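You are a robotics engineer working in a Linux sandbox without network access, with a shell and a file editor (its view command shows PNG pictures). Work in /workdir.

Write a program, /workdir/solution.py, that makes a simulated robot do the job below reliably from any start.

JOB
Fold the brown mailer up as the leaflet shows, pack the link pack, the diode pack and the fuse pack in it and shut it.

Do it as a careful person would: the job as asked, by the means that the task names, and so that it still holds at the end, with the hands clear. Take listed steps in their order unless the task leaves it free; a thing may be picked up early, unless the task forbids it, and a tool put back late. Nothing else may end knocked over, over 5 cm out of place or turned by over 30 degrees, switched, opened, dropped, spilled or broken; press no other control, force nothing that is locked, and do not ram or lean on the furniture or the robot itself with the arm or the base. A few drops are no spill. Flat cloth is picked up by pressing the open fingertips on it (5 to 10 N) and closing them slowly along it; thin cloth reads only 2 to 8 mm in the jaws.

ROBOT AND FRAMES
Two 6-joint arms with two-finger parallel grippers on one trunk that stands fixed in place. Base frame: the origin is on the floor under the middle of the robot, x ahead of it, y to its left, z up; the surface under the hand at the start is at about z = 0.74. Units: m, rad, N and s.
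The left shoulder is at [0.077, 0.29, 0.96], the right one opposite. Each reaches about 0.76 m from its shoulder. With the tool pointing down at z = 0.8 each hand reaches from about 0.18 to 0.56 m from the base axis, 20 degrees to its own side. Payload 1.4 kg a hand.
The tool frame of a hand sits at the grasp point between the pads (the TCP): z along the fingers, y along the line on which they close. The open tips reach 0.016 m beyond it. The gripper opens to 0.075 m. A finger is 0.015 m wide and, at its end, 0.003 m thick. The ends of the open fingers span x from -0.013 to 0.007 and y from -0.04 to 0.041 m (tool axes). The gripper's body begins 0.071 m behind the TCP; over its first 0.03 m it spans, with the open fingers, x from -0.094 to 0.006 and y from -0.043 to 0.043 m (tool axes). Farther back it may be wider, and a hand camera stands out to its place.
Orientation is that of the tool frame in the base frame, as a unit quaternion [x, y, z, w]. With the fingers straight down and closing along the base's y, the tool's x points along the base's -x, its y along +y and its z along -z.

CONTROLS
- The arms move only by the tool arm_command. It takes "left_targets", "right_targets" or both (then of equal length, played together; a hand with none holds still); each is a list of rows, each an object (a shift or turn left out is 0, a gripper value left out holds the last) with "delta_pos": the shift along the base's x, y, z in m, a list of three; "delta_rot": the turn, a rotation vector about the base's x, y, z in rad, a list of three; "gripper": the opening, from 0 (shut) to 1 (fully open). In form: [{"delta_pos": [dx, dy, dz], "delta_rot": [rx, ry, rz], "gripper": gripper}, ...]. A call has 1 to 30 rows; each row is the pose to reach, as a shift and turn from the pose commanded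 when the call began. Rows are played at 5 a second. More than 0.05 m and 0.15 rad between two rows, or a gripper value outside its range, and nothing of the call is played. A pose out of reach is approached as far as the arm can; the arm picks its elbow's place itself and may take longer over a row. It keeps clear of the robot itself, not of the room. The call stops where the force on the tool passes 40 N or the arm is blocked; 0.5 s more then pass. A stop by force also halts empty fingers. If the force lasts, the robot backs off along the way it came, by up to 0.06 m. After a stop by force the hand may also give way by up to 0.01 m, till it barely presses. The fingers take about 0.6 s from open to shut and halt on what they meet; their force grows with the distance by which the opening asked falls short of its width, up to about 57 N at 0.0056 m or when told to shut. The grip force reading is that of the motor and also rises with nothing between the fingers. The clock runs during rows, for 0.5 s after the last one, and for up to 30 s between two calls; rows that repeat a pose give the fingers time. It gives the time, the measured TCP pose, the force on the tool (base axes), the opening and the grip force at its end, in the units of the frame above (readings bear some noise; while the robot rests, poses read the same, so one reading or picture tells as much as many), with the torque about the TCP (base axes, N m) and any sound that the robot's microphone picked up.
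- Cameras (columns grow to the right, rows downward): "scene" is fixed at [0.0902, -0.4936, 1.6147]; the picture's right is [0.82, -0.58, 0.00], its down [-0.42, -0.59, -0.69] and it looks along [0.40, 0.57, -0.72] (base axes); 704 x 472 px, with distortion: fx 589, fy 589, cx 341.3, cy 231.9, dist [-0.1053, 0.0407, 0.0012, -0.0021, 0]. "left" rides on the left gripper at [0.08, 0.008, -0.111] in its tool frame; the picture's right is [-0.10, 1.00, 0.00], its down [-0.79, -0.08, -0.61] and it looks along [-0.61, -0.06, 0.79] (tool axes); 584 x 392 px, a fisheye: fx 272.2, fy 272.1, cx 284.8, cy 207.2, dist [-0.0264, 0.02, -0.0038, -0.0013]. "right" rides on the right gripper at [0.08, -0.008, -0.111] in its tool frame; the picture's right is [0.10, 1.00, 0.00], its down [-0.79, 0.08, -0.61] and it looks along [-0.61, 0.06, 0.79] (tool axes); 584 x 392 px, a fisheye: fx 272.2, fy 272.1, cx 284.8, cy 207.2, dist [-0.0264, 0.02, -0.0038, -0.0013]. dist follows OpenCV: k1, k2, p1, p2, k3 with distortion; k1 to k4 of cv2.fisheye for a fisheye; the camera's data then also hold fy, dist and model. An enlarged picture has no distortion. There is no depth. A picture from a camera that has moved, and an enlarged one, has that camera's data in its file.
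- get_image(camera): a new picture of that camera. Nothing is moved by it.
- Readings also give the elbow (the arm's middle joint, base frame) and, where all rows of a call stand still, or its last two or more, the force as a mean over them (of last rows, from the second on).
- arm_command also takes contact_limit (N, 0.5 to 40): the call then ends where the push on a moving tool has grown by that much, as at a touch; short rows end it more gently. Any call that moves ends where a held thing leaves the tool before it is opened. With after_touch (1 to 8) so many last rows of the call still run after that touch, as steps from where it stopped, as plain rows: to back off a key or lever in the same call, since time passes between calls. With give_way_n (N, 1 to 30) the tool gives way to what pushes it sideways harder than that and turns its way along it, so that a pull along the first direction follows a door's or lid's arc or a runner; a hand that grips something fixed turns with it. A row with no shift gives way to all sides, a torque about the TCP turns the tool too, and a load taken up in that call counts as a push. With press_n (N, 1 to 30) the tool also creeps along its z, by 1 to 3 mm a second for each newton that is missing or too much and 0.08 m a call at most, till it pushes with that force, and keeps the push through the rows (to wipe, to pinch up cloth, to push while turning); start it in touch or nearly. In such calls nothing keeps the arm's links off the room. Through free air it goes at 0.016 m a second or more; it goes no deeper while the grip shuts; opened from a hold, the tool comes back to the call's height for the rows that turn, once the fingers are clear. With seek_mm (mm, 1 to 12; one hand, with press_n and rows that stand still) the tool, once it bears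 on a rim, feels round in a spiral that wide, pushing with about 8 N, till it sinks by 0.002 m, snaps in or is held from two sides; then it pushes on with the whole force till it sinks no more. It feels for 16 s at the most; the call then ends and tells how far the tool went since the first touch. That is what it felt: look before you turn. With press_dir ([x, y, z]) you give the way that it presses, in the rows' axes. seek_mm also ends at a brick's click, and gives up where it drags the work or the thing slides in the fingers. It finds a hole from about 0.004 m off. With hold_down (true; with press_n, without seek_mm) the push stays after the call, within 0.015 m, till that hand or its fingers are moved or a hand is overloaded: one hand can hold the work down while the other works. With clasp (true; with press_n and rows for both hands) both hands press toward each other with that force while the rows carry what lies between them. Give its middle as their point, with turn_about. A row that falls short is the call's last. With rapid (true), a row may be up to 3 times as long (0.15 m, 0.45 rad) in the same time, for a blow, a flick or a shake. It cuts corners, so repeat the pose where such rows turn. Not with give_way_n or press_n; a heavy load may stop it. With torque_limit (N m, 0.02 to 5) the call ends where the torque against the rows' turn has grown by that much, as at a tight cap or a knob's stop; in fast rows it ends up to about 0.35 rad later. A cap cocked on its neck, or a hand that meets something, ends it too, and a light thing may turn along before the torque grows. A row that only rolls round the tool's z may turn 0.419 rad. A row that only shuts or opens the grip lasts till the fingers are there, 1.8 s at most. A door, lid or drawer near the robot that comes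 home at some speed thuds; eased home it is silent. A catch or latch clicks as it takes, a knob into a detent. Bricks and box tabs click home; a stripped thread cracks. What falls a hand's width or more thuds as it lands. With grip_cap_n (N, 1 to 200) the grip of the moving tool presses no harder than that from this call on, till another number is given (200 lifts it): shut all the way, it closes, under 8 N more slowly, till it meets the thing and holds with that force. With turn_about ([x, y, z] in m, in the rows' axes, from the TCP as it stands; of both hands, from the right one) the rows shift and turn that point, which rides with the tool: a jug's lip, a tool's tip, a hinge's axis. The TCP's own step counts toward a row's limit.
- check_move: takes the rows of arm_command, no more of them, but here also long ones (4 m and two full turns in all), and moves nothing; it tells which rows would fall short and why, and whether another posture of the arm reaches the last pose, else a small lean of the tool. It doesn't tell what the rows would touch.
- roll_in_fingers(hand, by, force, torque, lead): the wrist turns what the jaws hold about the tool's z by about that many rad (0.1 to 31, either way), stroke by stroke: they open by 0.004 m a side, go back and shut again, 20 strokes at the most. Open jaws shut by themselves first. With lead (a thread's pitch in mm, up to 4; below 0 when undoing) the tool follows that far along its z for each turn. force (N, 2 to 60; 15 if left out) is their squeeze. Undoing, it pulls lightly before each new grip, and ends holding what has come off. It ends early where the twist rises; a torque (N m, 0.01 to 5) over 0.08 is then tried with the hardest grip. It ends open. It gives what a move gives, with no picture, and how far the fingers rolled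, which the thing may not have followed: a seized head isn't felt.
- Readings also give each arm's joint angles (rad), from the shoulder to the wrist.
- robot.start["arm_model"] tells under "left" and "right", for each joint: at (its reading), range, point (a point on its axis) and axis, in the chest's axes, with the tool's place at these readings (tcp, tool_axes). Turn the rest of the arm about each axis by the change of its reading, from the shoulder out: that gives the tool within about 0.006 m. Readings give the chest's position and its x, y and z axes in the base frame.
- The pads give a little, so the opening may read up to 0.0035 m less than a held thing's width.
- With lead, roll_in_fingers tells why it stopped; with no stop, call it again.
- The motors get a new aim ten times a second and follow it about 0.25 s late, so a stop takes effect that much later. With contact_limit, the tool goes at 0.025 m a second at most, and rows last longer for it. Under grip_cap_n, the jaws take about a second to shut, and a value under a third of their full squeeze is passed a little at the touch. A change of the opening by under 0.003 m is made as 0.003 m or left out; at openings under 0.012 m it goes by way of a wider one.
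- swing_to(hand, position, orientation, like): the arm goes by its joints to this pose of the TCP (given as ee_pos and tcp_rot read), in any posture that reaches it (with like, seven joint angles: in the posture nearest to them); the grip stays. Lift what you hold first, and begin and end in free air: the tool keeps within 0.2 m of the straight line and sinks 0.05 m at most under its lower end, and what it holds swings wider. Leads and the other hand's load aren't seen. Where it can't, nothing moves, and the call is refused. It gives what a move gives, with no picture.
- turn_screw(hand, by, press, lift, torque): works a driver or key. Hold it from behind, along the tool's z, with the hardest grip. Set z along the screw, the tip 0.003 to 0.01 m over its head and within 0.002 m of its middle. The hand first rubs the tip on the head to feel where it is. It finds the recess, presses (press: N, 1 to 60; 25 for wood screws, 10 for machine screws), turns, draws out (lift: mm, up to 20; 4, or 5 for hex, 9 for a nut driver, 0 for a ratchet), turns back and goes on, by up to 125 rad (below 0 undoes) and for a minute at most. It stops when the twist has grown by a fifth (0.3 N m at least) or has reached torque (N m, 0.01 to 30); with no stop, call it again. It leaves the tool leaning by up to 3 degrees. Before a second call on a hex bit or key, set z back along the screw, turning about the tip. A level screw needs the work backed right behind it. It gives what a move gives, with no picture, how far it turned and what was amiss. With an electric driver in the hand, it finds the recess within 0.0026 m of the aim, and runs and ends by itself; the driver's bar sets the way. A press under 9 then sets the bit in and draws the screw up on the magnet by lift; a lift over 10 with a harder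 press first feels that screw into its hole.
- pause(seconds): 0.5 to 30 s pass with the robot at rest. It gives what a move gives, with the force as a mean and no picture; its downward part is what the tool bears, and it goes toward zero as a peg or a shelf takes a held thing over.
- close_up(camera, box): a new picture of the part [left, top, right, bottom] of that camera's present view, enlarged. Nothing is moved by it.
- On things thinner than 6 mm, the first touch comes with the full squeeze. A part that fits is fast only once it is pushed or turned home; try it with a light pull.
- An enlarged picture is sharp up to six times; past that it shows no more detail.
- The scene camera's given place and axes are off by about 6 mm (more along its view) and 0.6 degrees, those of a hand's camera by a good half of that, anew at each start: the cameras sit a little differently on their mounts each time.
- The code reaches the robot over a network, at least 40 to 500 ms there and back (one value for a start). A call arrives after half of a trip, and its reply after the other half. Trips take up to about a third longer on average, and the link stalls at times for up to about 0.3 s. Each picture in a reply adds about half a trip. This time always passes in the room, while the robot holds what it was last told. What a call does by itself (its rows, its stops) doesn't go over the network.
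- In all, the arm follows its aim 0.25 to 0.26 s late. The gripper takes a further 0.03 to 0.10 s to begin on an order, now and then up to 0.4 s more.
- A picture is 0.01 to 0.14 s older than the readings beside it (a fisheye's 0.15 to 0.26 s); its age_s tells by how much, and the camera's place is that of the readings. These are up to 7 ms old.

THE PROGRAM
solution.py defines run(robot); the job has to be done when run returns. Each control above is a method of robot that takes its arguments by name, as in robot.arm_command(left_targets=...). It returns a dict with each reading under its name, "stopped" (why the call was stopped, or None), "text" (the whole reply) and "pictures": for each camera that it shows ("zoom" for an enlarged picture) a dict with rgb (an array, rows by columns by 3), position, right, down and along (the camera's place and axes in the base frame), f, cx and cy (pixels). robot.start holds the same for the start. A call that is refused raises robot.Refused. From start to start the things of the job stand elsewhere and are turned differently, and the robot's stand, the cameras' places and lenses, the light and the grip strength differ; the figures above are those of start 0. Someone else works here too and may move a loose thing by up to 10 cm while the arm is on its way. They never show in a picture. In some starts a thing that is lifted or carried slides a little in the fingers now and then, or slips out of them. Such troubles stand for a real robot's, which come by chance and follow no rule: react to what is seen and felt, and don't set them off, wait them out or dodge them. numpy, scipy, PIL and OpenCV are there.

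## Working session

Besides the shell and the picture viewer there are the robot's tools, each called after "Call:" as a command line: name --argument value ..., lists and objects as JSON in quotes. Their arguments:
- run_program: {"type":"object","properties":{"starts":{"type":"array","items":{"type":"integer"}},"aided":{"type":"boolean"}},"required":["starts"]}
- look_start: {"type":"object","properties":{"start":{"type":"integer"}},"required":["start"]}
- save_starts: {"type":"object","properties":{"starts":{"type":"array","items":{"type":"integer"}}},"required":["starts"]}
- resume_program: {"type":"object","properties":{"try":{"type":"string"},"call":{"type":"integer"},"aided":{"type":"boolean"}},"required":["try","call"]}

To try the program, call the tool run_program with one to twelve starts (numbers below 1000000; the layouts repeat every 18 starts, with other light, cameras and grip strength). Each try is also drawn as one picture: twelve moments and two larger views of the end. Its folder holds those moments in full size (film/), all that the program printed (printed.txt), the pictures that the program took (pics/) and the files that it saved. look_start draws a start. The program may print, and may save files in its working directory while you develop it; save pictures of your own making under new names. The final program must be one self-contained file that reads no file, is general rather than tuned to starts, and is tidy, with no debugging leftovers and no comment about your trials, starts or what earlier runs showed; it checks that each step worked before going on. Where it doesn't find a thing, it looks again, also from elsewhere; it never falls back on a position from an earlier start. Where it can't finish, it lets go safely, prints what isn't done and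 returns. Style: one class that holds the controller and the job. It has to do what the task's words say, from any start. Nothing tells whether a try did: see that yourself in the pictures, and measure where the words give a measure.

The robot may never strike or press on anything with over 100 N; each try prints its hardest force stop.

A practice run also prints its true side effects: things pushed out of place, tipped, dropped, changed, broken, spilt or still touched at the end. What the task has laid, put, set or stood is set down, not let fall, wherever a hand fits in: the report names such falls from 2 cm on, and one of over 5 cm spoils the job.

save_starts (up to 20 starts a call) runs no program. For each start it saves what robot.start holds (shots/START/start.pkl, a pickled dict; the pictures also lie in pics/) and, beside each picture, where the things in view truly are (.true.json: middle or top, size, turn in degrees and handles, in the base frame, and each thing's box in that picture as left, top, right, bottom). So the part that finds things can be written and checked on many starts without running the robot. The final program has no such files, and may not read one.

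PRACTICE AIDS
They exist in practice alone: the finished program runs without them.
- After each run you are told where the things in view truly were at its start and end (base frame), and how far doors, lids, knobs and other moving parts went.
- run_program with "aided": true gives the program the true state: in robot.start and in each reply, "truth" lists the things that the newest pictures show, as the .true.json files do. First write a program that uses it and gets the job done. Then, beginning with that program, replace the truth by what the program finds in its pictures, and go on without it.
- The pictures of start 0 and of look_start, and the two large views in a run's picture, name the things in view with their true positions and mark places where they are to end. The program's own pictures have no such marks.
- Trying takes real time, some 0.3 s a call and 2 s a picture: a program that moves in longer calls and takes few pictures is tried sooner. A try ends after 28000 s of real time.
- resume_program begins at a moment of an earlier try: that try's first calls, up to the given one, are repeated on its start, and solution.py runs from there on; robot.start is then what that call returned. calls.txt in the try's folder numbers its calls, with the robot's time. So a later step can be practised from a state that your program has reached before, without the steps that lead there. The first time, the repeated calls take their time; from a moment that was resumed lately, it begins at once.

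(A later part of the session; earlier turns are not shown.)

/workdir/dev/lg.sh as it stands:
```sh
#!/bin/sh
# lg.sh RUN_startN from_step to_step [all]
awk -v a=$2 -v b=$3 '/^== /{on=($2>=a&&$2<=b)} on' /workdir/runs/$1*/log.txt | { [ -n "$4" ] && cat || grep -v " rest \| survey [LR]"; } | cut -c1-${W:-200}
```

Call:
run_program --starts '[0,3,5,10,12,14]' --aided true

```text
start 0: the program ran to its end; ended at 207 s after 99 calls; force stops 0; side effects: none; picture: runs/065_start0/film.png
truly, at the start (base frame, m): brown mailer middle [0.42, 0.045, 0.741], turned -96.0 degrees; link pack middle [0.505, -0.244, 0.748], turned 4.0 degrees; brown mailer inside top [0.424, 0.045, 0.743], turned -96.0 degrees; diode pack middle [0.607, -0.185, 0.748], turned 57.0 degrees; fuse pack middle [0.552, 0.317, 0.748], turned -154.0 degrees; brown mailer left front ear middle [0.346, 0.178, 0.741], turned to -0.0 degrees (shut 90.0, open 0.0); brown mailer front wall middle [0.332, 0.054, 0.741], turned to 0.0 degrees (shut 90.0, open 0.0); brown mailer left outer wall middle [0.434, 0.181, 0.741], turned to -0.0 degrees (shut 90.0, open 0.0); brown mailer left wall top middle [0.438, 0.216, 0.741], turned to 0.0 degrees (shut 90.0, open 0.0); brown mailer left inner wall middle [0.441, 0.251, 0.741], turned to 0.0 degrees (shut 90.0, open 0.0); brown mailer right front ear middle [0.321, -0.07, 0.741], turned to -0.0 degrees (shut 90.0, open 0.0); two-stud strip middle [0.36, -0.405, 0.745], turned -5.0 degrees; brown mailer left back ear middle [0.52, 0.161, 0.741], turned to 0.0 degrees (shut 90.0, open 0.0); brown mailer back wall middle [0.509, 0.036, 0.741], turned to -0.0 degrees (shut 90.0, open 0.0); brown mailer right outer wall middle [0.407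, -0.09, 0.741], turned to -0.0 degrees (shut 90.0, open 0.0); three-stud strip middle [0.4, -0.35, 0.745], turned 1.0 degrees
truly, at the end (base frame, m): brown mailer middle [0.38, 0.074, 0.742], turned -91.0 degrees; link pack middle [0.505, -0.244, 0.748], turned 4.0 degrees; brown mailer inside top [0.384, 0.074, 0.743], turned -91.0 degrees; diode pack middle [0.608, -0.24, 0.748], turned 56.0 degrees; fuse pack middle [0.552, 0.317, 0.748], turned -154.0 degrees; brown mailer left inner wall middle [0.383, 0.279, 0.753], turned to 21.1 degrees (shut 90.0, open 0.0); brown mailer left wall top middle [0.383, 0.246, 0.742], turned to -0.4 degrees (shut 90.0, open 0.0); brown mailer left front ear middle [0.294, 0.2, 0.742], turned to 0.1 degrees (shut 90.0, open 0.0); brown mailer left outer wall middle [0.382, 0.21, 0.742], turned to 0.0 degrees (shut 90.0, open 0.0); brown mailer right inner wall middle [0.376, -0.131, 0.753], turned to 21.2 degrees (shut 90.0, open 0.0); brown mailer right wall top middle [0.377, -0.098, 0.742], turned to -0.1 degrees (shut 90.0, open 0.0); brown mailer right front ear middle [0.29, -0.05, 0.742], turned to 0.2 degrees (shut 90.0, open 0.0); brown mailer right outer wall middle [0.378, -0.062, 0.742], turned to 0.1 degrees (shut 90.0, open 0.0); brown mailer left back ear middle [0.47, 0.197, 0.742], turned to 0.1 degrees (shut 90.0, open 0.0); brown mailer front wall middle [0.291, 0.075, 0.742], turned to 0.0 degrees (shut 90.0, open 0.0); brown mailer right back ear middle [0.465, -0.053, 0.742], turned to 0.0 degrees (shut 90.0, open 0.0)
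truly, parts that move: brown mailer left front ear turns from 90 (shut) to 0 (open) degrees: -0 at the start, -0 to 0.1 on the way, 0.1 at the end; brown mailer front wall turns from 90 (shut) to 0 (open) degrees: 0 at the start, 0 to 4.1 on the way, 0 at the end; brown mailer left outer wall turns from 90 (shut) to 0 (open) degrees: -0 at the start, -0.1 to 0.3 on the way, 0 at the end; brown mailer left wall top turns from 90 (shut) to 0 (open) degrees: 0 at the start, -0.4 to 0.8 on the way, -0.4 at the end; brown mailer left inner wall turns from 90 (shut) to 0 (open) degrees: 0 at the start, 0 to 50.1 on the way, 21.1 at the end; brown mailer right front ear turns from 90 (shut) to 0 (open) degrees: -0 at the start, -0 to 0.2 on the way, 0.2 at the end; brown mailer left back ear turns from 90 (shut) to 0 (open) degrees: 0 at the start, 0 to 0.1 on the way, 0.1 at the end; brown mailer back wall turns from 90 (shut) to 0 (open) degrees: -0 at the start, -0.1 to -0 on the way, -0 at the end
Stopped: the front would not stay folded. Not done: lift the front, raise the front, raise the back, take lid left, shift, right ears, right side, take lid right, shift again, left ears, left side, let go, pack the link pack, pack the diode pack, pack the fuse pack, take lid high, tuck, right wing, take front, left wing, let go front, shut
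END lift the front 99 207  box(0,1)0 li=21 ri=21

start 3: the program ran to its end; ended at 479 s after 242 calls; force stops 0; side effects: mailer lid is still touched; mailer left dust is still touched; mailer right back ear is still touched; mailer right front ear is still touched; picture: runs/065_start3/film.png
truly, at the start (base frame, m): brown mailer middle [0.341, 0.039, 0.741], turned -76.0 degrees; link pack middle [0.271, -0.219, 0.748], turned 149.0 degrees; brown mailer inside top [0.345, 0.04, 0.743], turned -76.0 degrees; diode pack middle [0.598, -0.239, 0.748], turned 1.0 degrees; fuse pack middle [0.443, 0.302, 0.748], turned -44.0 degrees; brown mailer right inner wall middle [0.392, -0.162, 0.741], turned to 0.0 degrees (shut 90.0, open 0.0); brown mailer right wall top middle [0.383, -0.128, 0.741], turned to 0.0 degrees (shut 90.0, open 0.0); brown mailer right outer wall middle [0.374, -0.093, 0.741], turned to -0.0 degrees (shut 90.0, open 0.0); brown mailer right front ear middle [0.287, -0.104, 0.741], turned to -0.0 degrees (shut 90.0, open 0.0); brown mailer left outer wall middle [0.308, 0.17, 0.741], turned to -0.0 degrees (shut 90.0, open 0.0); four-stud strip middle [0.33, -0.3, 0.745], turned -3.0 degrees; brown mailer right back ear middle [0.457, -0.061, 0.741], turned to 0.0 degrees (shut 90.0, open 0.0); brown mailer left front ear middle [0.225, 0.138, 0.741], turned to -0.0 degrees (shut 90.0, open 0.0); brown mailer left wall top middle [0.299, 0.205, 0.741], turned to 0.0 degrees (shut 90.0, open 0.0); brown mailer left back ear middle [0.395, 0.181, 0.741], turned to 0.0 degrees (shut 90.0, open 0.0); brown mailer left inner wall middle [0.29, 0.239, 0.741], turned to 0.0 degrees (shut 90.0, open 0.0)
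truly, at the end (base frame, m): brown mailer middle [0.328, 0.069, 0.741], turned -90.0 degrees; link pack middle [0.271, -0.219, 0.748], turned 149.0 degrees; diode pack middle [0.598, -0.239, 0.748], turned 1.0 degrees; fuse pack middle [0.459, 0.323, 0.748], turned -44.0 degrees; brown mailer right back ear middle [0.359, -0.035, 0.772], turned to 81.1 degrees (shut 90.0, open 0.0); brown mailer left lid wing middle [0.384, 0.185, 0.861], turned to 2.3 degrees (shut 90.0, open 0.0); brown mailer right front ear middle [0.295, -0.044, 0.772], turned to 59.0 degrees (shut 90.0, open 0.0); brown mailer right outer wall middle [0.329, -0.067, 0.741], turned to -0.0 degrees (shut 90.0, open 0.0); brown mailer right wall top middle [0.329, -0.103, 0.742], turned to 0.8 degrees (shut 90.0, open 0.0); brown mailer right inner wall middle [0.329, -0.111, 0.773], turned to 81.7 degrees (shut 90.0, open 0.0); brown mailer left back ear middle [0.383, 0.194, 0.773], turned to 0.0 degrees (shut 90.0, open 0.0); brown mailer lid middle [0.385, 0.069, 0.861], turned to -5.6 degrees (shut 90.0, open 0.0); brown mailer right lid wing middle [0.383, -0.047, 0.862], turned to 6.4 degrees (shut 90.0, open 0.0); brown mailer back wall middle [0.383, 0.069, 0.774], turned to 92.2 degrees (shut 90.0, open 0.0); brown mailer front wall middle [0.273, 0.068, 0.774], turned to 92.8 degrees (shut 90.0, open 0.0); brown mailer tuck flap middle [0.391, 0.069, 0.945], turned to -1.4 degrees (shut 90.0, open 0.0)
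truly, parts that move: brown mailer right inner wall turns from 90 (shut) to 0 (open) degrees: 0 at the start, 0 to 151.2 on the way, 81.7 at the end; brown mailer right wall top turns from 90 (shut) to 0 (open) degrees: 0 at the start, -0.2 to 12.1 on the way, 0.8 at the end; brown mailer right outer wall turns from 90 (shut) to 0 (open) degrees: -0 at the start, -0.7 to 40.1 on the way, -0 at the end; brown mailer right front ear turns from 90 (shut) to 0 (open) degrees: -0 at the start, -25.2 to 150.5 on the way, 59 at the end; brown mailer left outer wall turns from 90 (shut) to 0 (open) degrees: -0 at the start, -0.1 to 0.8 on the way, 0.7 at the end; brown mailer right back ear turns from 90 (shut) to 0 (open) degrees: 0 at the start, -0.1 to 140.4 on the way, 81.1 at the end; brown mailer left front ear turns from 90 (shut) to 0 (open) degrees: -0 at the start, -25.2 to -0 on the way, -10.7 at the end; brown mailer left wall top turns from 90 (shut) to 0 (open) degrees: 0 at the start, -0.1 to 0.9 on the way, -0.1 at the end
Trying the right top again: right hand out of reach, approached as far as the arm can
Stopped: right hand out of reach, approached as far as the arm can. Not done: right side, take lid right, shift again, left ears, left side, let go, pack the link pack, pack the diode pack, pack the fuse pack, take lid high, tuck, right wing, take front, left wing, let go front, shut
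END right side 242 478  box(2,1)-0 front=93 back=92 lid=-6 lw=2 rfe=59 rbe=81 rt=1 ri=82 rw=6

start 5: the program ran to its end; ended at 530 s after 245 calls; force stops 2, the hardest at 40 N; side effects: mailer lid is still touched; mailer left dust is still touched; picture: runs/065_start5/film.png
truly, at the start (base frame, m): brown mailer middle [0.335, 0.168, 0.741], turned -119.0 degrees; link pack middle [0.397, -0.195, 0.748], turned 27.0 degrees; brown mailer inside top [0.338, 0.166, 0.743], turned -119.0 degrees; diode pack middle [0.577, -0.182, 0.748], turned 30.0 degrees; fuse pack middle [0.563, 0.372, 0.748], turned 45.0 degrees; brown mailer front wall middle [0.257, 0.211, 0.741], turned to 0.0 degrees (shut 90.0, open 0.0); brown mailer back wall middle [0.413, 0.125, 0.741], turned to -0.0 degrees (shut 90.0, open 0.0); brown mailer left outer wall middle [0.401, 0.287, 0.741], turned to -0.0 degrees (shut 90.0, open 0.0); brown mailer right inner wall middle [0.234, -0.013, 0.741], turned to 0.0 degrees (shut 90.0, open 0.0); brown mailer right wall top middle [0.251, 0.018, 0.741], turned to 0.0 degrees (shut 90.0, open 0.0); brown mailer left front ear middle [0.319, 0.32, 0.741], turned to -0.0 degrees (shut 90.0, open 0.0); brown mailer left back ear middle [0.472, 0.234, 0.741], turned to 0.0 degrees (shut 90.0, open 0.0); brown mailer right outer wall middle [0.269, 0.049, 0.741], turned to -0.0 degrees (shut 90.0, open 0.0); brown mailer left wall top middle [0.419, 0.318, 0.741], turned to 0.0 degrees (shut 90.0, open 0.0); brown mailer right back ear middle [0.351, 0.016, 0.741], turned to 0.0 degrees (shut 90.0, open 0.0); brown mailer right front ear middle [0.197, 0.102, 0.741], turned to -0.0 degrees (shut 90.0, open 0.0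)
truly, at the end (base frame, m): brown mailer middle [0.347, 0.102, 0.742], turned -92.0 degrees; link pack middle [0.405, -0.218, 0.748], turned 27.0 degrees; brown mailer inside top [0.351, 0.101, 0.743], turned -92.0 degrees; diode pack middle [0.594, -0.185, 0.748], turned 30.0 degrees; fuse pack middle [0.563, 0.372, 0.748], turned 45.0 degrees; brown mailer left lid wing middle [0.411, 0.216, 0.861], turned to 1.2 degrees (shut 90.0, open 0.0); brown mailer left back ear middle [0.408, 0.225, 0.773], turned to 0.0 degrees (shut 90.0, open 0.0); brown mailer lid middle [0.409, 0.1, 0.861], turned to 1.3 degrees (shut 90.0, open 0.0); brown mailer back wall middle [0.405, 0.1, 0.774], turned to 86.8 degrees (shut 90.0, open 0.0); brown mailer right inner wall middle [0.342, -0.054, 0.789], turned to 70.1 degrees (shut 90.0, open 0.0); brown mailer right lid wing middle [0.402, -0.016, 0.862], turned to 7.3 degrees (shut 90.0, open 0.0); brown mailer tuck flap middle [0.411, 0.1, 0.945], turned to 0.0 degrees (shut 90.0, open 0.0); brown mailer left outer wall middle [0.35, 0.237, 0.742], turned to 0.4 degrees (shut 90.0, open 0.0); brown mailer left wall top middle [0.351, 0.273, 0.742], turned to -0.1 degrees (shut 90.0, open 0.0); brown mailer right wall top middle [0.342, -0.067, 0.759], turned to 36.8 degrees (shut 90.0, open 0.0); brown mailer left front ear middle [0.287, 0.228, 0.772], turned to -11.1 degrees (shut 90.0, open 0.0)
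truly, parts that move: brown mailer front wall turns from 90 (shut) to 0 (open) degrees: 0 at the start, 0 to 145.9 on the way, 92.3 at the end; brown mailer back wall turns from 90 (shut) to 0 (open) degrees: -0 at the start, -0.1 to 92.4 on the way, 86.8 at the end; brown mailer left outer wall turns from 90 (shut) to 0 (open) degrees: -0 at the start, -0.1 to 1.2 on the way, 0.4 at the end; brown mailer right inner wall turns from 90 (shut) to 0 (open) degrees: 0 at the start, 0 to 135.8 on the way, 70.1 at the end; brown mailer right wall top turns from 90 (shut) to 0 (open) degrees: 0 at the start, -0.5 to 75.2 on the way, 36.8 at the end; brown mailer left front ear turns from 90 (shut) to 0 (open) degrees: -0 at the start, -26 to -0 on the way, -11.1 at the end; brown mailer left back ear turns from 90 (shut) to 0 (open) degrees: 0 at the start, -0.1 to 0.1 on the way, 0 at the end; brown mailer right outer wall turns from 90 (shut) to 0 (open) degrees: -0 at the start, -0.1 to 90.5 on the way, 11 at the end
Trying the front again: stopped in row 5 (right hand): the force on the tool passed its limit at 40 N (the readings are from after the stop); the commanded pose is now the measured one
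Trying the right top again: stopped in row 4 (right hand): the force on the tool passed its limit at 40 N (the readings are from after the stop); the commanded pose is now the measured one
Stopped: the right top would not stay folded. Not done: right side, take lid right, shift again, left ears, left side, let go, pack the link pack, pack the diode pack, pack the fuse pack, take lid high, tuck, right wing, take front, left wing, let go front, shut
END right side 245 530  box(-0,-0)-1 back=87 lid=1 lfe=-11 lw=1 rt=37 ri=70 rw=7

start 10: the program ran to its end; ended at 117 s after 79 calls; force stops 0; side effects: none; picture: runs/065_start10/film.png
truly, at the start (base frame, m): brown mailer middle [0.427, 0.051, 0.741], turned -66.0 degrees; link pack middle [0.385, -0.208, 0.748], turned -173.0 degrees; brown mailer inside top [0.431, 0.053, 0.743], turned -66.0 degrees; diode pack middle [0.512, -0.267, 0.748], turned 168.0 degrees; fuse pack middle [0.494, 0.328, 0.748], turned -160.0 degrees; brown mailer left front ear middle [0.296, 0.129, 0.741], turned to -0.0 degrees (shut 90.0, open 0.0); brown mailer left outer wall middle [0.371, 0.175, 0.741], turned to -0.0 degrees (shut 90.0, open 0.0); brown mailer left wall top middle [0.357, 0.208, 0.741], turned to 0.0 degrees (shut 90.0, open 0.0); brown mailer left inner wall middle [0.342, 0.24, 0.741], turned to 0.0 degrees (shut 90.0, open 0.0); brown mailer front wall middle [0.346, 0.015, 0.741], turned to 0.0 degrees (shut 90.0, open 0.0); brown mailer right front ear middle [0.398, -0.099, 0.741], turned to -0.0 degrees (shut 90.0, open 0.0); brown mailer left back ear middle [0.456, 0.201, 0.741], turned to 0.0 degrees (shut 90.0, open 0.0); brown mailer right outer wall middle [0.483,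 -0.073, 0.741], turned to -0.0 degrees (shut 90.0, open 0.0); brown mailer back wall middle [0.508, 0.087, 0.741], turned to -0.0 degrees (shut 90.0, open 0.0); brown mailer right wall top middle [0.497, -0.106, 0.741], turned to 0.0 degrees (shut 90.0, open 0.0); brown mailer right inner wall middle [0.512, -0.138, 0.741], turned to 0.0 degrees (shut 90.0, open 0.0)
truly, at the end (base frame, m): brown mailer middle [0.37, 0.055, 0.742], turned -90.0 degrees; link pack middle [0.388, -0.246, 0.748], turned -173.0 degrees; brown mailer inside top [0.374, 0.055, 0.743], turned -90.0 degrees; diode pack middle [0.512, -0.267, 0.748], turned 168.0 degrees; fuse pack middle [0.494, 0.328, 0.748], turned -160.0 degrees; brown mailer right inner wall middle [0.37, -0.153, 0.742], turned to 0.0 degrees (shut 90.0, open 0.0); brown mailer left inner wall middle [0.37, 0.262, 0.742], turned to 0.0 degrees (shut 90.0, open 0.0); brown mailer right wall top middle [0.37, -0.117, 0.742], turned to 0.5 degrees (shut 90.0, open 0.0); brown mailer left wall top middle [0.37, 0.226, 0.742], turned to 0.4 degrees (shut 90.0, open 0.0); brown mailer right outer wall middle [0.37, -0.081, 0.741], turned to -0.0 degrees (shut 90.0, open 0.0); brown mailer left outer wall middle [0.37, 0.191, 0.741], turned to -0.0 degrees (shut 90.0, open 0.0); brown mailer right front ear middle [0.282, -0.071, 0.742], turned to 0.2 degrees (shut 90.0, open 0.0); brown mailer left front ear middle [0.282, 0.18, 0.742], turned to 0.1 degrees (shut 90.0, open 0.0); brown mailer right back ear middle [0.458, -0.07, 0.742], turned to 0.1 degrees (shut 90.0, open 0.0); brown mailer left back ear middle [0.458, 0.18, 0.742], turned to 0.1 degrees (shut 90.0, open 0.0); four-stud strip middle [0.38, -0.35, 0.745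], turned -3.0 degrees
truly, parts that move: brown mailer left front ear turns from 90 (shut) to 0 (open) degrees: -0 at the start, -0 to 0.1 on the way, 0.1 at the end; brown mailer left outer wall turns from 90 (shut) to 0 (open) degrees: -0 at the start, -0.1 to -0 on the way, -0 at the end; brown mailer left wall top turns from 90 (shut) to 0 (open) degrees: 0 at the start, 0 to 0.4 on the way, 0.4 at the end; brown mailer left inner wall turns from 90 (shut) to 0 (open) degrees: 0 at the start, 0 to 0 on the way, 0 at the end; brown mailer front wall turns from 90 (shut) to 0 (open) degrees: 0 at the start, 0 to 0.1 on the way, 0.1 at the end; brown mailer right front ear turns from 90 (shut) to 0 (open) degrees: -0 at the start, -0 to 0.2 on the way, 0.2 at the end; brown mailer left back ear turns from 90 (shut) to 0 (open) degrees: 0 at the start, 0 to 0.1 on the way, 0.1 at the end; brown mailer right outer wall turns from 90 (shut) to 0 (open) degrees: -0 at the start, -0 to -0 on the way, -0 at the end
Stopped: the blank would not slide into reach. Not done: bring the blank, lift the left flap, lift the right flap, lift the front, raise the front, raise the back, take lid left, shift, right ears, right side, take lid right, shift again, left ears, left side, let go, pack the link pack, pack the diode pack, pack the fuse pack, take lid high, tuck, right wing, take front, left wing, let go front, shut
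END bring the blank 79 116  box(-0,1)0

start 12: the program ran to its end; ended at 476 s after 244 calls; force stops 1, the hardest at 40 N; side effects: mailer lid is still touched; mailer left dust is still touched; picture: runs/065_start12/film.png
truly, at the start (base frame, m): brown mailer middle [0.374, 0.098, 0.741], turned -86.0 degrees; link pack middle [0.336, -0.191, 0.748], turned 2.0 degrees; brown mailer inside top [0.378, 0.099, 0.743], turned -86.0 degrees; diode pack middle [0.528, -0.129, 0.748], turned -128.0 degrees; fuse pack middle [0.551, 0.324, 0.748], turned -122.0 degrees; brown mailer right front ear middle [0.294, -0.032, 0.741], turned to -0.0 degrees (shut 90.0, open 0.0); brown mailer right wall top middle [0.385, -0.073, 0.741], turned to 0.0 degrees (shut 90.0, open 0.0); brown mailer right inner wall middle [0.387, -0.108, 0.741], turned to 0.0 degrees (shut 90.0, open 0.0); brown mailer right outer wall middle [0.382, -0.037, 0.741], turned to -0.0 degrees (shut 90.0, open 0.0); brown mailer left outer wall middle [0.365, 0.234, 0.741], turned to -0.0 degrees (shut 90.0, open 0.0); brown mailer left front ear middle [0.278, 0.218, 0.741], turned to -0.0 degrees (shut 90.0, open 0.0); brown mailer left wall top middle [0.363, 0.27, 0.741], turned to 0.0 degrees (shut 90.0, open 0.0); brown mailer left inner wall middle [0.36, 0.305, 0.741], turned to 0.0 degrees (shut 90.0, open 0.0); brown mailer right back ear middle [0.469, -0.021, 0.741], turned to 0.0 degrees (shut 90.0, open 0.0); four-stud strip middle [0.33, -0.25, 0.745], turned -3.0 degrees; brown mailer front wall middle [0.285, 0.093, 0.741], turned to 0.0 degrees (shut 90.0, open 0.0)
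truly, at the end (base frame, m): brown mailer middle [0.335, 0.06, 0.742], turned -90.0 degrees; link pack middle [0.287, -0.206, 0.748], turned 2.0 degrees; brown mailer inside top [0.339, 0.06, 0.743], turned -90.0 degrees; diode pack middle [0.463, -0.197, 0.748], turned -128.0 degrees; fuse pack middle [0.551, 0.324, 0.748], turned -122.0 degrees; brown mailer left lid wing middle [0.39, 0.175, 0.862], turned to 0.6 degrees (shut 90.0, open 0.0); brown mailer left back ear middle [0.391, 0.184, 0.773], turned to 0.0 degrees (shut 90.0, open 0.0); brown mailer lid middle [0.389, 0.059, 0.861], turned to -1.4 degrees (shut 90.0, open 0.0); brown mailer right lid wing middle [0.386, -0.056, 0.862], turned to 7.0 degrees (shut 90.0, open 0.0); brown mailer right inner wall middle [0.335, -0.095, 0.787], turned to 71.0 degrees (shut 90.0, open 0.0); brown mailer back wall middle [0.391, 0.059, 0.774], turned to 91.8 degrees (shut 90.0, open 0.0); brown mailer left outer wall middle [0.336, 0.196, 0.742], turned to 0.5 degrees (shut 90.0, open 0.0); brown mailer tuck flap middle [0.389, 0.059, 0.945], turned to 0.0 degrees (shut 90.0, open 0.0); brown mailer left wall top middle [0.336, 0.231, 0.742], turned to 0.4 degrees (shut 90.0, open 0.0); brown mailer left front ear middle [0.273, 0.184, 0.772], turned to -12.8 degrees (shut 90.0, open 0.0); brown mailer right wall top middle [0.334, -0.11, 0.757], turned to 39.1 degrees (shut 90.0, open 0.0)
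truly, parts that move: brown mailer right front ear turns from 90 (shut) to 0 (open) degrees: -0 at the start, -27.9 to 147.5 on the way, 75.5 at the end; brown mailer right wall top turns from 90 (shut) to 0 (open) degrees: 0 at the start, -0.3 to 76.2 on the way, 39.1 at the end; brown mailer right inner wall turns from 90 (shut) to 0 (open) degrees: 0 at the start, 0 to 135.5 on the way, 71 at the end; brown mailer right outer wall turns from 90 (shut) to 0 (open) degrees: -0 at the start, -0.1 to 90.4 on the way, 9.6 at the end; brown mailer left outer wall turns from 90 (shut) to 0 (open) degrees: -0 at the start, -0.2 to 0.8 on the way, 0.5 at the end; brown mailer left front ear turns from 90 (shut) to 0 (open) degrees: -0 at the start, -27.9 to -0 on the way, -12.8 at the end; brown mailer left wall top turns from 90 (shut) to 0 (open) degrees: 0 at the start, 0 to 3.8 on the way, 0.4 at the end; brown mailer left inner wall turns from 90 (shut) to 0 (open) degrees: 0 at the start, 0 to 49 on the way, 20 at the end
Trying the right top again: stopped in row 2 (right hand): the force on the tool passed its limit at 40 N (the readings are from after the stop); the commanded pose is now the measured one
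Stopped: the right top would not stay folded. Not done: right side, take lid right, shift again, left ears, left side, let go, pack the link pack, pack the diode pack, pack the fuse pack, take lid high, tuck, right wing, take front, left wing, let go front, shut
END right side 244 476  box(1,2)-0 back=92 lid=-1 lfe=-13 lw=1 rt=39 ri=71 rw=7

start 14: the program ran to its end; ended at 563 s after 253 calls; force stops 0; side effects: mailer lid is still touched; mailer right dust is still touched; mailer left side is still touched; mailer left inner is still touched; mailer left roll is still touched; picture: runs/065_start14/film.png
truly, at the start (base frame, m): brown mailer middle [0.408, 0.047, 0.741], turned -87.0 degrees; link pack middle [0.554, -0.221, 0.748], turned 10.0 degrees; brown mailer inside top [0.412, 0.047, 0.743], turned -87.0 degrees; diode pack middle [0.682, -0.205, 0.748], turned 91.0 degrees; fuse pack middle [0.582, 0.293, 0.748], turned -79.0 degrees; brown mailer left front ear middle [0.314, 0.167, 0.741], turned to -0.0 degrees (shut 90.0, open 0.0); brown mailer left outer wall middle [0.401, 0.183, 0.741], turned to -0.0 degrees (shut 90.0, open 0.0); brown mailer left wall top middle [0.399, 0.219, 0.741], turned to 0.0 degrees (shut 90.0, open 0.0); brown mailer left inner wall middle [0.397, 0.254, 0.741], turned to 0.0 degrees (shut 90.0, open 0.0); two-stud strip middle [0.36, -0.405, 0.745], turned -5.0 degrees; brown mailer left back ear middle [0.489, 0.177, 0.741], turned to 0.0 degrees (shut 90.0, open 0.0); brown mailer front wall middle [0.32, 0.042, 0.741], turned to 0.0 degrees (shut 90.0, open 0.0); orange riser middle [0.45, -0.4, 0.745], turned -86.0 degrees; three-stud strip middle [0.4, -0.35, 0.745], turned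 1.0 degrees; brown mailer back wall middle [0.497, 0.052, 0.741], turned to -0.0 degrees (shut 90.0, open 0.0); beige fuse middle [0.415, -0.715, 0.745], turned -2.0 degrees
truly, at the end (base frame, m): brown mailer middle [0.362, 0.047, 0.741], turned -78.0 degrees; link pack middle [0.554, -0.221, 0.748], turned 10.0 degrees; brown mailer inside top [0.366, 0.048, 0.743], turned -78.0 degrees; diode pack middle [0.682, -0.205, 0.748], turned 91.0 degrees; fuse pack middle [0.582, 0.293, 0.748], turned -79.0 degrees; brown mailer left outer wall middle [0.34, 0.148, 0.774], turned to 90.4 degrees (shut 90.0, open 0.0); brown mailer left inner wall middle [0.342, 0.141, 0.778], turned to 118.8 degrees (shut 90.0, open 0.0); brown mailer left back ear middle [0.371, 0.151, 0.772], turned to 90.0 degrees (shut 90.0, open 0.0); brown mailer right lid wing middle [0.443, -0.054, 0.862], turned to 2.5 degrees (shut 90.0, open 0.0); brown mailer left wall top middle [0.341, 0.144, 0.808], turned to 60.8 degrees (shut 90.0, open 0.0); brown mailer left front ear middle [0.309, 0.138, 0.773], turned to 90.0 degrees (shut 90.0, open 0.0); brown mailer right wall top middle [0.383, -0.051, 0.807], turned to 88.2 degrees (shut 90.0, open 0.0); brown mailer lid middle [0.42, 0.059, 0.861], turned to -4.4 degrees (shut 90.0, open 0.0); brown mailer right inner wall middle [0.382, -0.047, 0.775], turned to 91.1 degrees (shut 90.0, open 0.0); brown mailer right outer wall middle [0.384, -0.054, 0.774], turned to 89.6 degrees (shut 90.0, open 0.0); brown mailer left lid wing middle [0.395, 0.173, 0.861], turned to -0.1 degrees (shut 90.0, open 0.0)
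truly, parts that move: brown mailer left front ear turns from 90 (shut) to 0 (open) degrees: -0 at the start, -27.2 to 147.7 on the way, 90 at the end; brown mailer left outer wall turns from 90 (shut) to 0 (open) degrees: -0 at the start, -0.1 to 90.5 on the way, 90.4 at the end; brown mailer left wall top turns from 90 (shut) to 0 (open) degrees: 0 at the start, -1 to 60.8 on the way, 60.8 at the end; brown mailer left inner wall turns from 90 (shut) to 0 (open) degrees: 0 at the start, 0 to 133.7 on the way, 118.8 at the end; brown mailer left back ear turns from 90 (shut) to 0 (open) degrees: 0 at the start, 0 to 151.5 on the way, 90 at the end; brown mailer front wall turns from 90 (shut) to 0 (open) degrees: 0 at the start, 0 to 146.3 on the way, 87.3 at the end; brown mailer back wall turns from 90 (shut) to 0 (open) degrees: -0 at the start, -0.1 to 101.3 on the way, 90.7 at the end; brown mailer right front ear turns from 90 (shut) to 0 (open) degrees: -0 at the start, -27.2 to 149.2 on the way, 89.5 at the end
Trying the left top again: left hand out of reach, approached as far as the arm can
Stopped: stopped in row 6 (right hand): the arm was blocked; the commanded pose is now the measured one. Not done: left side, let go, pack the link pack, pack the diode pack, pack the fuse pack, take lid high, tuck, right wing, take front, left wing, let go front, shut
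END left side 253 562  box(2,1)-0 lid=-4 lfe=90 lbe=90 lo=90 lt=61 li=119 rbe=90 ro=90 rt=88 ri=91 rw=2
```

```bash
cd /workdir; W=190 dev/lg.sh 065_start14 8 15 | grep -v "fold_\(back\|front\)_ear\|unpin\|release" | cut -c1-190
```

```text
== 8 take lid left call 112 t 242
  113 t245 take_lid L(64,139,183)e(0,1,-3)g54.7f[-6,0,-1] box(2,-0)1 back=92 lid=-2 rfe=-12 ri=21 rw=5
  114 t247 take_lid L(62,82,105)e(-2,-1,-1)g54.7f[0,1,2] box(2,-0)1 back=92 lid=-2 ri=21 rw=5
  115 t249 grip L(64,82,104)e(0,-1,-2)g2.3f[0,4,4] box(5,2)-2 back=92 lid=-3 lw=4 ri=21 rw=4
  116 t251 take_hold L(56,85,101)e(-1,2,-6)g2.3f[8,-1,12] R(53,117,124)e(0,-2,3)g2.1f[3,0,-3] box(2,-0)-0 back=92 lid=-3 lw=1 ri=21 rw=5
  LOC v28 [0.366 0.058 4.395] 0.1s 0.99 off(2,1)-0.1 lid=-4/1 rw=7/2
  120 t259 steady L(61,86,101)e(1,3,-6)g2.3f[0,2,19] box(2,1)-0 back=88 lfe=-12 lw=1 rfe=-12 ri=21 rw=7
== 9 shift call 120 t 259
  121 t262 shift_tray R(-12,52,100)e(0,2,-3)g0.0f[-5,4,1] box(2,1)-0 front=87 back=88 lw=1 rfe=-12 rw=7
  122 t265 pin R(-14,54,3)e(-2,4,0)g0.0f[-1,1,19] box(2,1)-0 front=87 back=88 lw=1 rfe=-12
  123 t268 shift_tray R(22,59,4)e(1,1,1)g0.0f[-10,1,12] L(76,81,103)e(-9,3,-4)g2.3f[-4,2,1] box(10,-3)1 front=86 back=84 lid=1 lw=1 rfe=-12 rw=7
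  124 t270 shift_tray R(26,61,5)e(12,2,2)g0.0f[2,-4,0] box(10,-4)1 front=86 back=84 lid=1 rfe=-12 rw=7
  125 t272 steady L(51,88,97)e(-10,5,-10)g2.3f[1,-2,18] box(-26,1)1 front=86 back=72 lid=12 rfe=-12 rw=7
  LOC v29 [0.374 0.054 5.439] 0.1s 0.99 off(1,1)-0.1 
  129 t279 steady L(46,86,100)e(0,3,-7)g2.3f[5,0,12] box(1,1)-0 back=98 lid=-8 lfe=-12 li=18 rfe=-12 rw=7
  130 t282 shift_tray R(-13,52,100)e(-1,2,-3)g0.0f[-4,3,0] box(1,1)-0 front=86 back=98 lid=-8 rfe=-12 rw=7
  131 t285 pin R(-16,53,3)e(-4,3,-0)g0.0f[0,3,16] box(1,1)-0 front=86 back=99 lid=-8 rfe=-12 rw=7
  132 t288 shift_tray R(14,50,4)e(0,-1,1)g0.0f[-11,2,12] L(60,87,103)e(-2,5,-4)g2.3f[-3,-2,1] box(2,1)2 front=86 back=88 tuck=-2 lw=-1 rfe=-12 rw=7
  133 t290 shift_tray R(15,50,4)e(10,-4,1)g0.0f[3,-3,3] box(2,1)2 front=86 back=88 tuck=-1 lw=-1 rfe=-12 rw=7
  134 t291 steady L(43,86,100)e(-3,3,-7)g2.3f[1,-3,19] box(-26,-1)1 front=86 back=79 lid=7 tuck=-1 lw=-1 rfe=-12 rw=7
  LOC v30 [0.371 0.055 6.26 ] 0.1s 0.99 off(1,1)0.1 lid=8/11 lw=-1/-4 rw=7/1
  138 t299 steady L(44,86,100)e(0,3,-7)g2.3f[7,0,12] box(0,1)0 back=100 lid=-10 tuck=-1 lfe=-12 li=18 rfe=-12 rw=7
  139 t302 shift_tray R(-14,51,100)e(-2,1,-3)g0.0f[-5,4,0] box(0,1)0 front=86 back=100 lid=-10 tuck=-1 rfe=-12 rw=7
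  140 t305 pin R(-16,53,4)e(-4,3,1)g0.0f[-1,2,16] box(0,1)0 front=86 back=100 lid=-10 rfe=-12 rw=7
  141 t308 shift_tray R(14,53,4)e(-2,0,1)g0.0f[-12,1,14] L(61,85,103)e(-1,5,-4)g2.3f[-2,0,2] box(3,0)2 front=86 back=88 tuck=-2 lw=-1 rfe=-12 rw=7
  142 t310 shift_tray R(15,53,5)e(5,-2,2)g0.0f[0,-3,4] box(3,0)2 front=86 back=87 tuck=-1 lw=-1 rfe=-12 rw=7
  143 t311 steady L(42,87,100)e(-3,4,-7)g2.3f[1,-3,20] box(-25,-0)1 front=86 back=80 lid=6 tuck=-1 lw=-1 rfe=-12 rw=7
  LOC v31 [0.371 0.055 7.325] 0.1s 0.99 off(1,0)0.0 lid=6/11 lw=-1/-5 rw=7/1
  147 t319 steady L(44,86,101)e(-0,3,-6)g2.3f[5,1,11] box(0,1)0 back=101 lid=-10 tuck=-1 lfe=-12 li=18 rfe=-12 rw=7
  148 t322 shift_tray R(-13,52,101)e(-1,2,-2)g0.0f[-4,5,1] box(0,1)0 front=86 back=101 lid=-10 tuck=-1 lfe=-12 rfe=-12 rw=7
  149 t325 pin R(-15,52,4)e(-3,2,1)g0.0f[-2,3,16] box(0,1)0 front=86 back=101 lid=-10 lw=1 rfe=-12 rw=7
  150 t328 shift_tray R(16,53,4)e(-2,-1,1)g0.0f[-11,1,11] L(63,86,103)e(-1,5,-4)g2.3f[-2,-1,1] box(4,-0)2 front=85 back=87 tuck=-3 lw=-1 rfe=-12 rw=7
  151 t330 shift_tray R(20,53,6)e(10,-2,3)g0.0f[3,-3,0] box(4,-0)2 front=85 back=87 tuck=-1 lw=-2 rfe=-12 rw=7
  152 t331 steady L(40,88,99)e(-4,5,-8)g2.3f[0,-2,20] box(-28,1)2 front=85 back=79 lid=7 tuck=-1 lw=-1 rfe=-12 rw=7
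  LOC v32 [0.371 0.055 8.58 ] 0.1s 1.00 off(1,1)-0.2 lid=8/12 lw=-1/-5
  156 t339 steady L(43,87,100)e(-1,4,-7)g2.3f[5,0,12] box(0,1)-0 back=101 lid=-10 tuck=-1 lfe=-12 li=18 rfe=-12 rw=7
== 10 right ears call 156 t 339
  LOC v33 [0.359 0.059 7.358] 0.3s 0.97 off(2,1)-0.0 lw=3/-2 rw=7/2
  164 t359 steady L(55,87,100)e(3,4,-7)g2.3f[-2,-1,20] box(2,1)-0 back=93 lid=-4 tuck=-1 lfe=-12 lw=2 rfe=-12 ri=21 rw=7
  LOC v34 [0.358 0.059 7.79 ] 0.2s 0.95 off(2,1)-0.5 rw=7/2
  172 t379 steady L(58,87,101)e(2,4,-6)g2.3f[0,0,19] box(2,1)-0 tilt1 back=92 lid=-3 tuck=-1 lfe=-12 lo=1 lw=1 rfe=-12 ri=21 rw=7
  176 t388 grip R(-44,125,40)e(-1,-1,-2)g2.1f[-5,2,1] box(0,0)1 front=85 back=89 lid=-1 lw=1 rfe=32 rbe=81 ro=-1 ri=21 rw=7
  LOC v35 [0.356 0.058 8.459] 0.1s 0.99 off(3,0)-0.1 rw=7/2
  182 t405 steady L(55,87,101)e(-1,4,-6)g2.3f[5,-1,12] box(2,2)-0 back=92 lid=-3 tuck=-1 lfe=-12 lo=1 li=18 lw=1 ri=21 rw=7
== 11 right side call 182 t 405
  183 t407 roll_side R(2,241,52)e(-1,2,-3)g0.0f[-5,-2,1] box(2,2)-0 back=92 lid=-3 tuck=-1 lo=1 lw=1 ri=21
  184 t409 roll_side R(0,243,2)e(-2,-0,-3)g0.0f[0,-2,2] box(2,2)-0 back=92 lid=-3 tuck=-1 lo=1 lw=1 ri=21
  185 t413 roll_side R(7,159,91)e(-8,16,-9)g19.6f[2,8,1] box(2,2)1 back=90 tuck=-1 lw=1 rfe=86 rbe=85 ro=40 rt=13 ri=50 rw=7
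  186 t415 roll_side R(13,98,78)e(-8,-5,-4)g74.9f[-4,3,4] box(2,9)1 back=89 lid=1 tuck=-1 lw=1 rfe=87 rbe=88 ro=77 rt=10 ri=71 rw=8
  187 t417 roll_side R(17,86,62)e(-4,1,-6)g48.5f[1,1,4] box(2,9)1 front=84 back=89 lid=1 lw=1 rfe=88 rbe=88 ro=79 rt=12 ri=94 rw=8
  188 t419 roll_side R(19,83,56)e(-2,-3,-3)g42.8f[-3,4,3] box(2,9)1 front=84 back=89 lid=1 lw=1 rfe=89 rbe=89 ro=85 rt=10 ri=104 rw=8
  189 t421 lock_side R(21,84,42)e(0,-7,2)g27.9f[-4,5,4] box(2,9)1 front=84 back=89 lid=1 lw=1 rfe=90 rbe=90 ro=90 rt=10 ri=134 rw=8
  190 t422 lock_side R(21,86,38)e(-0,-9,7)g18.8f[-7,5,7] box(2,9)1 front=84 back=89 lid=1 lw=1 rfe=90 rbe=90 ro=90 rt=25 ri=134 rw=8
  191 t424 lock_side R(23,89,35)e(2,-11,9)g14.6f[-8,4,9] box(2,9)1 front=84 back=89 lid=1 lw=1 rfe=90 rbe=90 ro=90 rt=40 ri=128 rw=8
  192 t426 lock_side R(26,92,18)e(5,-8,7)g9.1f[-1,0,17] box(2,8)1 front=84 back=89 lid=1 lw=1 rfe=90 rbe=90 ro=90 rt=59 ri=121 rw=8
  193 t427 lock_side R(25,94,17)e(4,-6,6)g8.9f[-1,-1,23] box(2,8)1 front=84 back=89 lid=1 lw=1 rfe=90 rbe=90 ro=90 rt=61 ri=119 rw=8
  194 t429 lock_side R(22,96,14)e(1,-4,3)g8.9f[-1,-1,26] box(2,8)1 front=84 back=89 lid=1 lw=1 rfe=90 rbe=90 ro=90 rt=62 ri=118 rw=8
  195 t432 lock_side R(17,95,22)e(-4,-5,-4)g8.9f[1,-2,-9] box(-6,5)-0 tilt1 front=84 back=89 lid=1 lw=2 rfe=90 rbe=90 ro=90 rt=61 ri=118 rw=8
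  196 t433 lock_side R(19,97,16)e(-2,-3,5)g8.9f[-3,1,22] box(-5,4)1 front=84 back=89 lw=1 rfe=90 rbe=90 ro=90 rt=63 ri=117 rw=8
  197 t435 lock_side R(18,98,14)e(-3,-2,3)g8.9f[-5,1,26] box(-5,4)1 front=84 back=89 lw=1 rfe=90 rbe=90 ro=90 rt=68 ri=112 rw=8
  198 t436 lock_side R(16,99,10)e(-5,-1,-1)g8.9f[-6,1,28] box(-5,4)1 front=84 back=89 lw=1 rfe=90 rbe=90 ro=90 rt=73 ri=107 rw=8
  199 t439 lock_side R(15,96,20)e(-6,-4,-6)g9.1f[3,-2,-9] box(-8,3)-0 tilt1 front=84 back=89 lw=2 rfe=90 rbe=90 ro=90 rt=72 ri=108 rw=8
  200 t441 lock_side R(17,98,15)e(-4,-2,4)g9.1f[-6,1,20] box(-7,3)-0 front=84 back=88 lw=1 rfe=90 rbe=90 ro=90 rt=73 ri=107 rw=8
  201 t442 lock_side R(16,99,13)e(-5,-1,2)g9.1f[-6,1,27] box(-7,3)1 front=86 back=88 lw=1 rfe=90 rbe=90 ro=90 rt=80 ri=100 rw=8 heard: click, click
  202 t444 lock_side R(15,96,9)e(-6,-4,1)g18.1f[-5,-1,27] box(-7,3)1 front=88 back=88 lw=1 rfe=90 rbe=90 ro=90 rt=90 ri=90 rw=8
  203 t447 lock_side R(20,97,100)e(-1,-3,3)g26.0f[0,-1,-4] box(-7,3)1 back=88 tuck=-1 lw=1 rfe=90 rbe=90 ro=90 rt=90 ri=89 rw=8
  LOC v36 [0.346 0.059 9.115] 0.3s 0.96 off(3,1)0.2 rt=90/90 rw=8/3
  206 t451 steady L(57,87,101)e(1,4,-6)g2.3f[5,-1,13] box(3,1)0 back=91 lid=-1 tuck=-1 lfe=-12 lo=1 li=18 lw=1 rt=90 rw=8
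== 12 take lid right call 206 t 451
  207 t454 take_lid R(57,138,183)e(-3,0,-4)g54.5f[-7,-2,-1] box(3,1)0 back=91 lid=-1 tuck=-1 lfe=-12 lo=1 li=18 lw=1 rt=90 rw=8
  208 t456 take_lid R(59,83,107)e(-1,-0,0)g54.5f[1,1,2] box(3,1)0 back=91 lid=-1 lo=1 lw=1 rfe=90 rbe=90 ro=90 rt=90 ri=89 rw=8
  209 t458 grip R(60,83,105)e(-0,0,-2)g2.3f[0,2,3] box(5,-0)1 back=91 lid=-2 lo=1 rfe=90 rbe=90 ro=90 rt=90 ri=89 rw=3
  210 t460 take_hold R(58,85,100)e(0,2,-7)g2.3f[-2,1,18] L(59,85,104)e(3,-3,4)g2.3f[5,0,-3] box(4,1)1 back=91 lid=-2 lo=1 rfe=90 rbe=90 ro=90 rt=90 ri=89 rw=2
  LOC v37 [ 0.347  0.06  10.293] 0.1s 0.96 off(2,0)0.0 ro=90/93
  214 t468 steady R(56,87,101)e(-2,4,-6)g2.3f[-1,2,19] box(2,0)0 back=91 lid=-4 tuck=-1 li=18 rfe=90 rbe=90 ro=90 rt=90 ri=89 rw=2
== 13 shift again call 214 t 468
  215 t470 shift_tray L(-16,53,98)e(-4,3,-5)g0.0f[-2,3,1] box(2,0)0 front=88 back=91 lid=-4 lfe=-12 rfe=90 rbe=90 ro=90 rt=90 ri=89 rw=1
  216 t473 pin L(-19,56,3)e(-7,6,0)g0.0f[-4,5,23] box(2,0)0 front=88 back=91 lid=-4 lfe=-12 lo=1 rbe=90 ro=90 rt=90 ri=89 rw=1
  217 t477 shift_tray L(25,38,3)e(-14,3,0)g0.0f[-13,6,18] R(92,98,104)e(-6,3,-3)g2.3f[-7,-1,0] box(33,-13)0 front=88 back=89 lid=-3 lfe=-12 rbe=90 ro=90 rt=89 ri=91 rw=2
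  218 t478 shift_tray L(38,38,5)e(-3,-1,2)g0.0f[-1,-1,2] box(32,-14)0 front=88 back=89 lid=-3 lfe=-12 rbe=90 ro=90 rt=89 ri=91 rw=1
  219 t480 steady R(40,86,100)e(-18,3,-7)g2.3f[-2,-2,20] box(-26,2)0 tilt4 front=88 back=89 lid=-2 lfe=-12 rbe=90 ro=90 rt=89 ri=91 rw=1
  LOC v38 [ 0.38   0.047 10.455] 4.2s 0.83 off(-4,4)-0.1 BAD lid=1/-4 li=18/23 lw=-0/-11! rfe=90/86 rbe=90/80! ro=90/77! ri=91/80! rw=1/-4
  223 t491 steady R(53,87,102)e(-4,4,-5)g2.3f[6,0,15] box(-2,0)-0 back=91 lid=-3 tuck=-1 li=18 rfe=90 rbe=90 ro=90 rt=88 ri=91 rw=1
== 14 left ears call 223 t 491
  LOC v39 [ 0.371  0.047 11.528] 0.3s 0.96 off(1,1)0.8 li=18/21 rfe=90/86 rw=3/-2
  231 t512 steady R(55,85,101)e(-2,2,-6)g2.3f[-3,0,19] box(1,1)-0 back=91 lid=-3 tuck=-1 li=18 rfe=90 rbe=90 ro=90 rt=88 ri=91 rw=2
  235 t522 grip L(-45,125,39)e(-2,-1,-3)g2.1f[-3,3,1] box(-1,1)1 lid=-3 lfe=32 lbe=86 li=18 rbe=90 ro=90 rt=88 ri=91 rw=2
  LOC v40 [ 0.367  0.046 12.345] 0.1s 0.96 off(2,1)-0.0 rfe=90/86 ro=90/93 rt=88/85 rw=2/-1
  241 t539 steady R(57,86,100)e(-0,3,-7)g2.3f[0,0,20] box(2,0)1 back=91 lid=-3 tuck=-1 li=18 rfe=90 rbe=90 ro=90 rt=88 ri=91 rw=2
== 15 left side call 241 t 539
  242 t541 roll_side L(-0,239,52)e(-3,1,-3)g0.0f[0,-2,3] box(2,0)1 back=91 lid=-3 li=18 rfe=90 rbe=90 ro=90 rt=88 ri=91 rw=2
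  243 t543 roll_side L(-7,243,2)e(-9,-1,-3)g0.0f[0,-1,2] box(2,0)1 back=91 lid=-3 li=18 rfe=90 rbe=90 ro=90 rt=88 ri=91 rw=2
  244 t547 roll_side L(12,140,104)e(-3,-4,5)g19.9f[3,1,0] box(2,1)-0 lid=-3 lbe=88 lo=60 lt=9 li=36 rbe=90 ro=90 rt=88 ri=91 rw=1
  245 t549 roll_side L(13,101,76)e(-8,-2,-5)g74.9f[-3,5,3] box(2,1)-0 lid=-3 lfe=90 lbe=90 lo=90 lt=18 li=48 rbe=90 rt=88 ri=91 rw=1
  246 t551 roll_side L(18,87,64)e(-3,1,-5)g45.4f[0,1,5] box(2,1)-0 lid=-3 lfe=90 lbe=90 lo=90 lt=25 li=71 rbe=90 rt=88 ri=91 rw=1
  247 t552 roll_side L(21,88,56)e(-0,3,-3)g41.4f[-3,5,6] box(2,1)-0 lid=-3 lfe=90 lbe=90 lo=90 lt=25 li=86 rbe=90 rt=88 ri=91 rw=1
  248 t555 lock_side L(23,92,41)e(2,1,1)g29.1f[-3,6,4] box(2,1)-0 lid=-3 lfe=90 lbe=90 lo=90 lt=22 li=122 rbe=90 rt=88 ri=91 rw=1
  249 t556 lock_side L(23,96,35)e(2,-0,4)g18.2f[-3,6,6] box(2,1)-0 lid=-3 lfe=90 lbe=90 lo=90 lt=28 li=134 rbe=90 rt=88 ri=91 rw=1
  250 t558 lock_side L(24,97,33)e(3,-3,7)g16.0f[-4,4,7] box(2,1)-0 lid=-3 lfe=90 lbe=90 lo=90 lt=38 li=129 rbe=90 rt=88 ri=91 rw=1
  251 t559 lock_side L(27,101,19)e(6,1,8)g10.6f[-2,-1,19] box(2,1)-0 lid=-3 lfe=90 lbe=90 lo=90 lt=56 li=122 rbe=90 ro=90 rt=88 ri=91 rw=1
  252 t560 lock_side L(26,102,18)e(0,0,0)g8.9f[-2,0,24] box(2,1)-0 lid=-3 lfe=90 lbe=90 lo=90 lt=60 li=120 rbe=90 ro=90 rt=88 ri=91 rw=1 STOP left hand out of reach, approached as far as the
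  253 t562 steady R(59,83,103)e(0,0,0)g2.3f[2,-1,3] box(2,1)-0 lid=-4 lfe=90 lbe=90 lo=90 lt=61 li=119 rbe=90 ro=90 rt=88 ri=91 rw=2 STOP stopped in row 6 (right hand): the arm was blocked; 
END left side 253 562.4  box(2,1)-0 lid=-4 lfe=90 lbe=90 lo=90 lt=61 li=119 rbe=90 ro=90 rt=88 ri=91 rw=2
```

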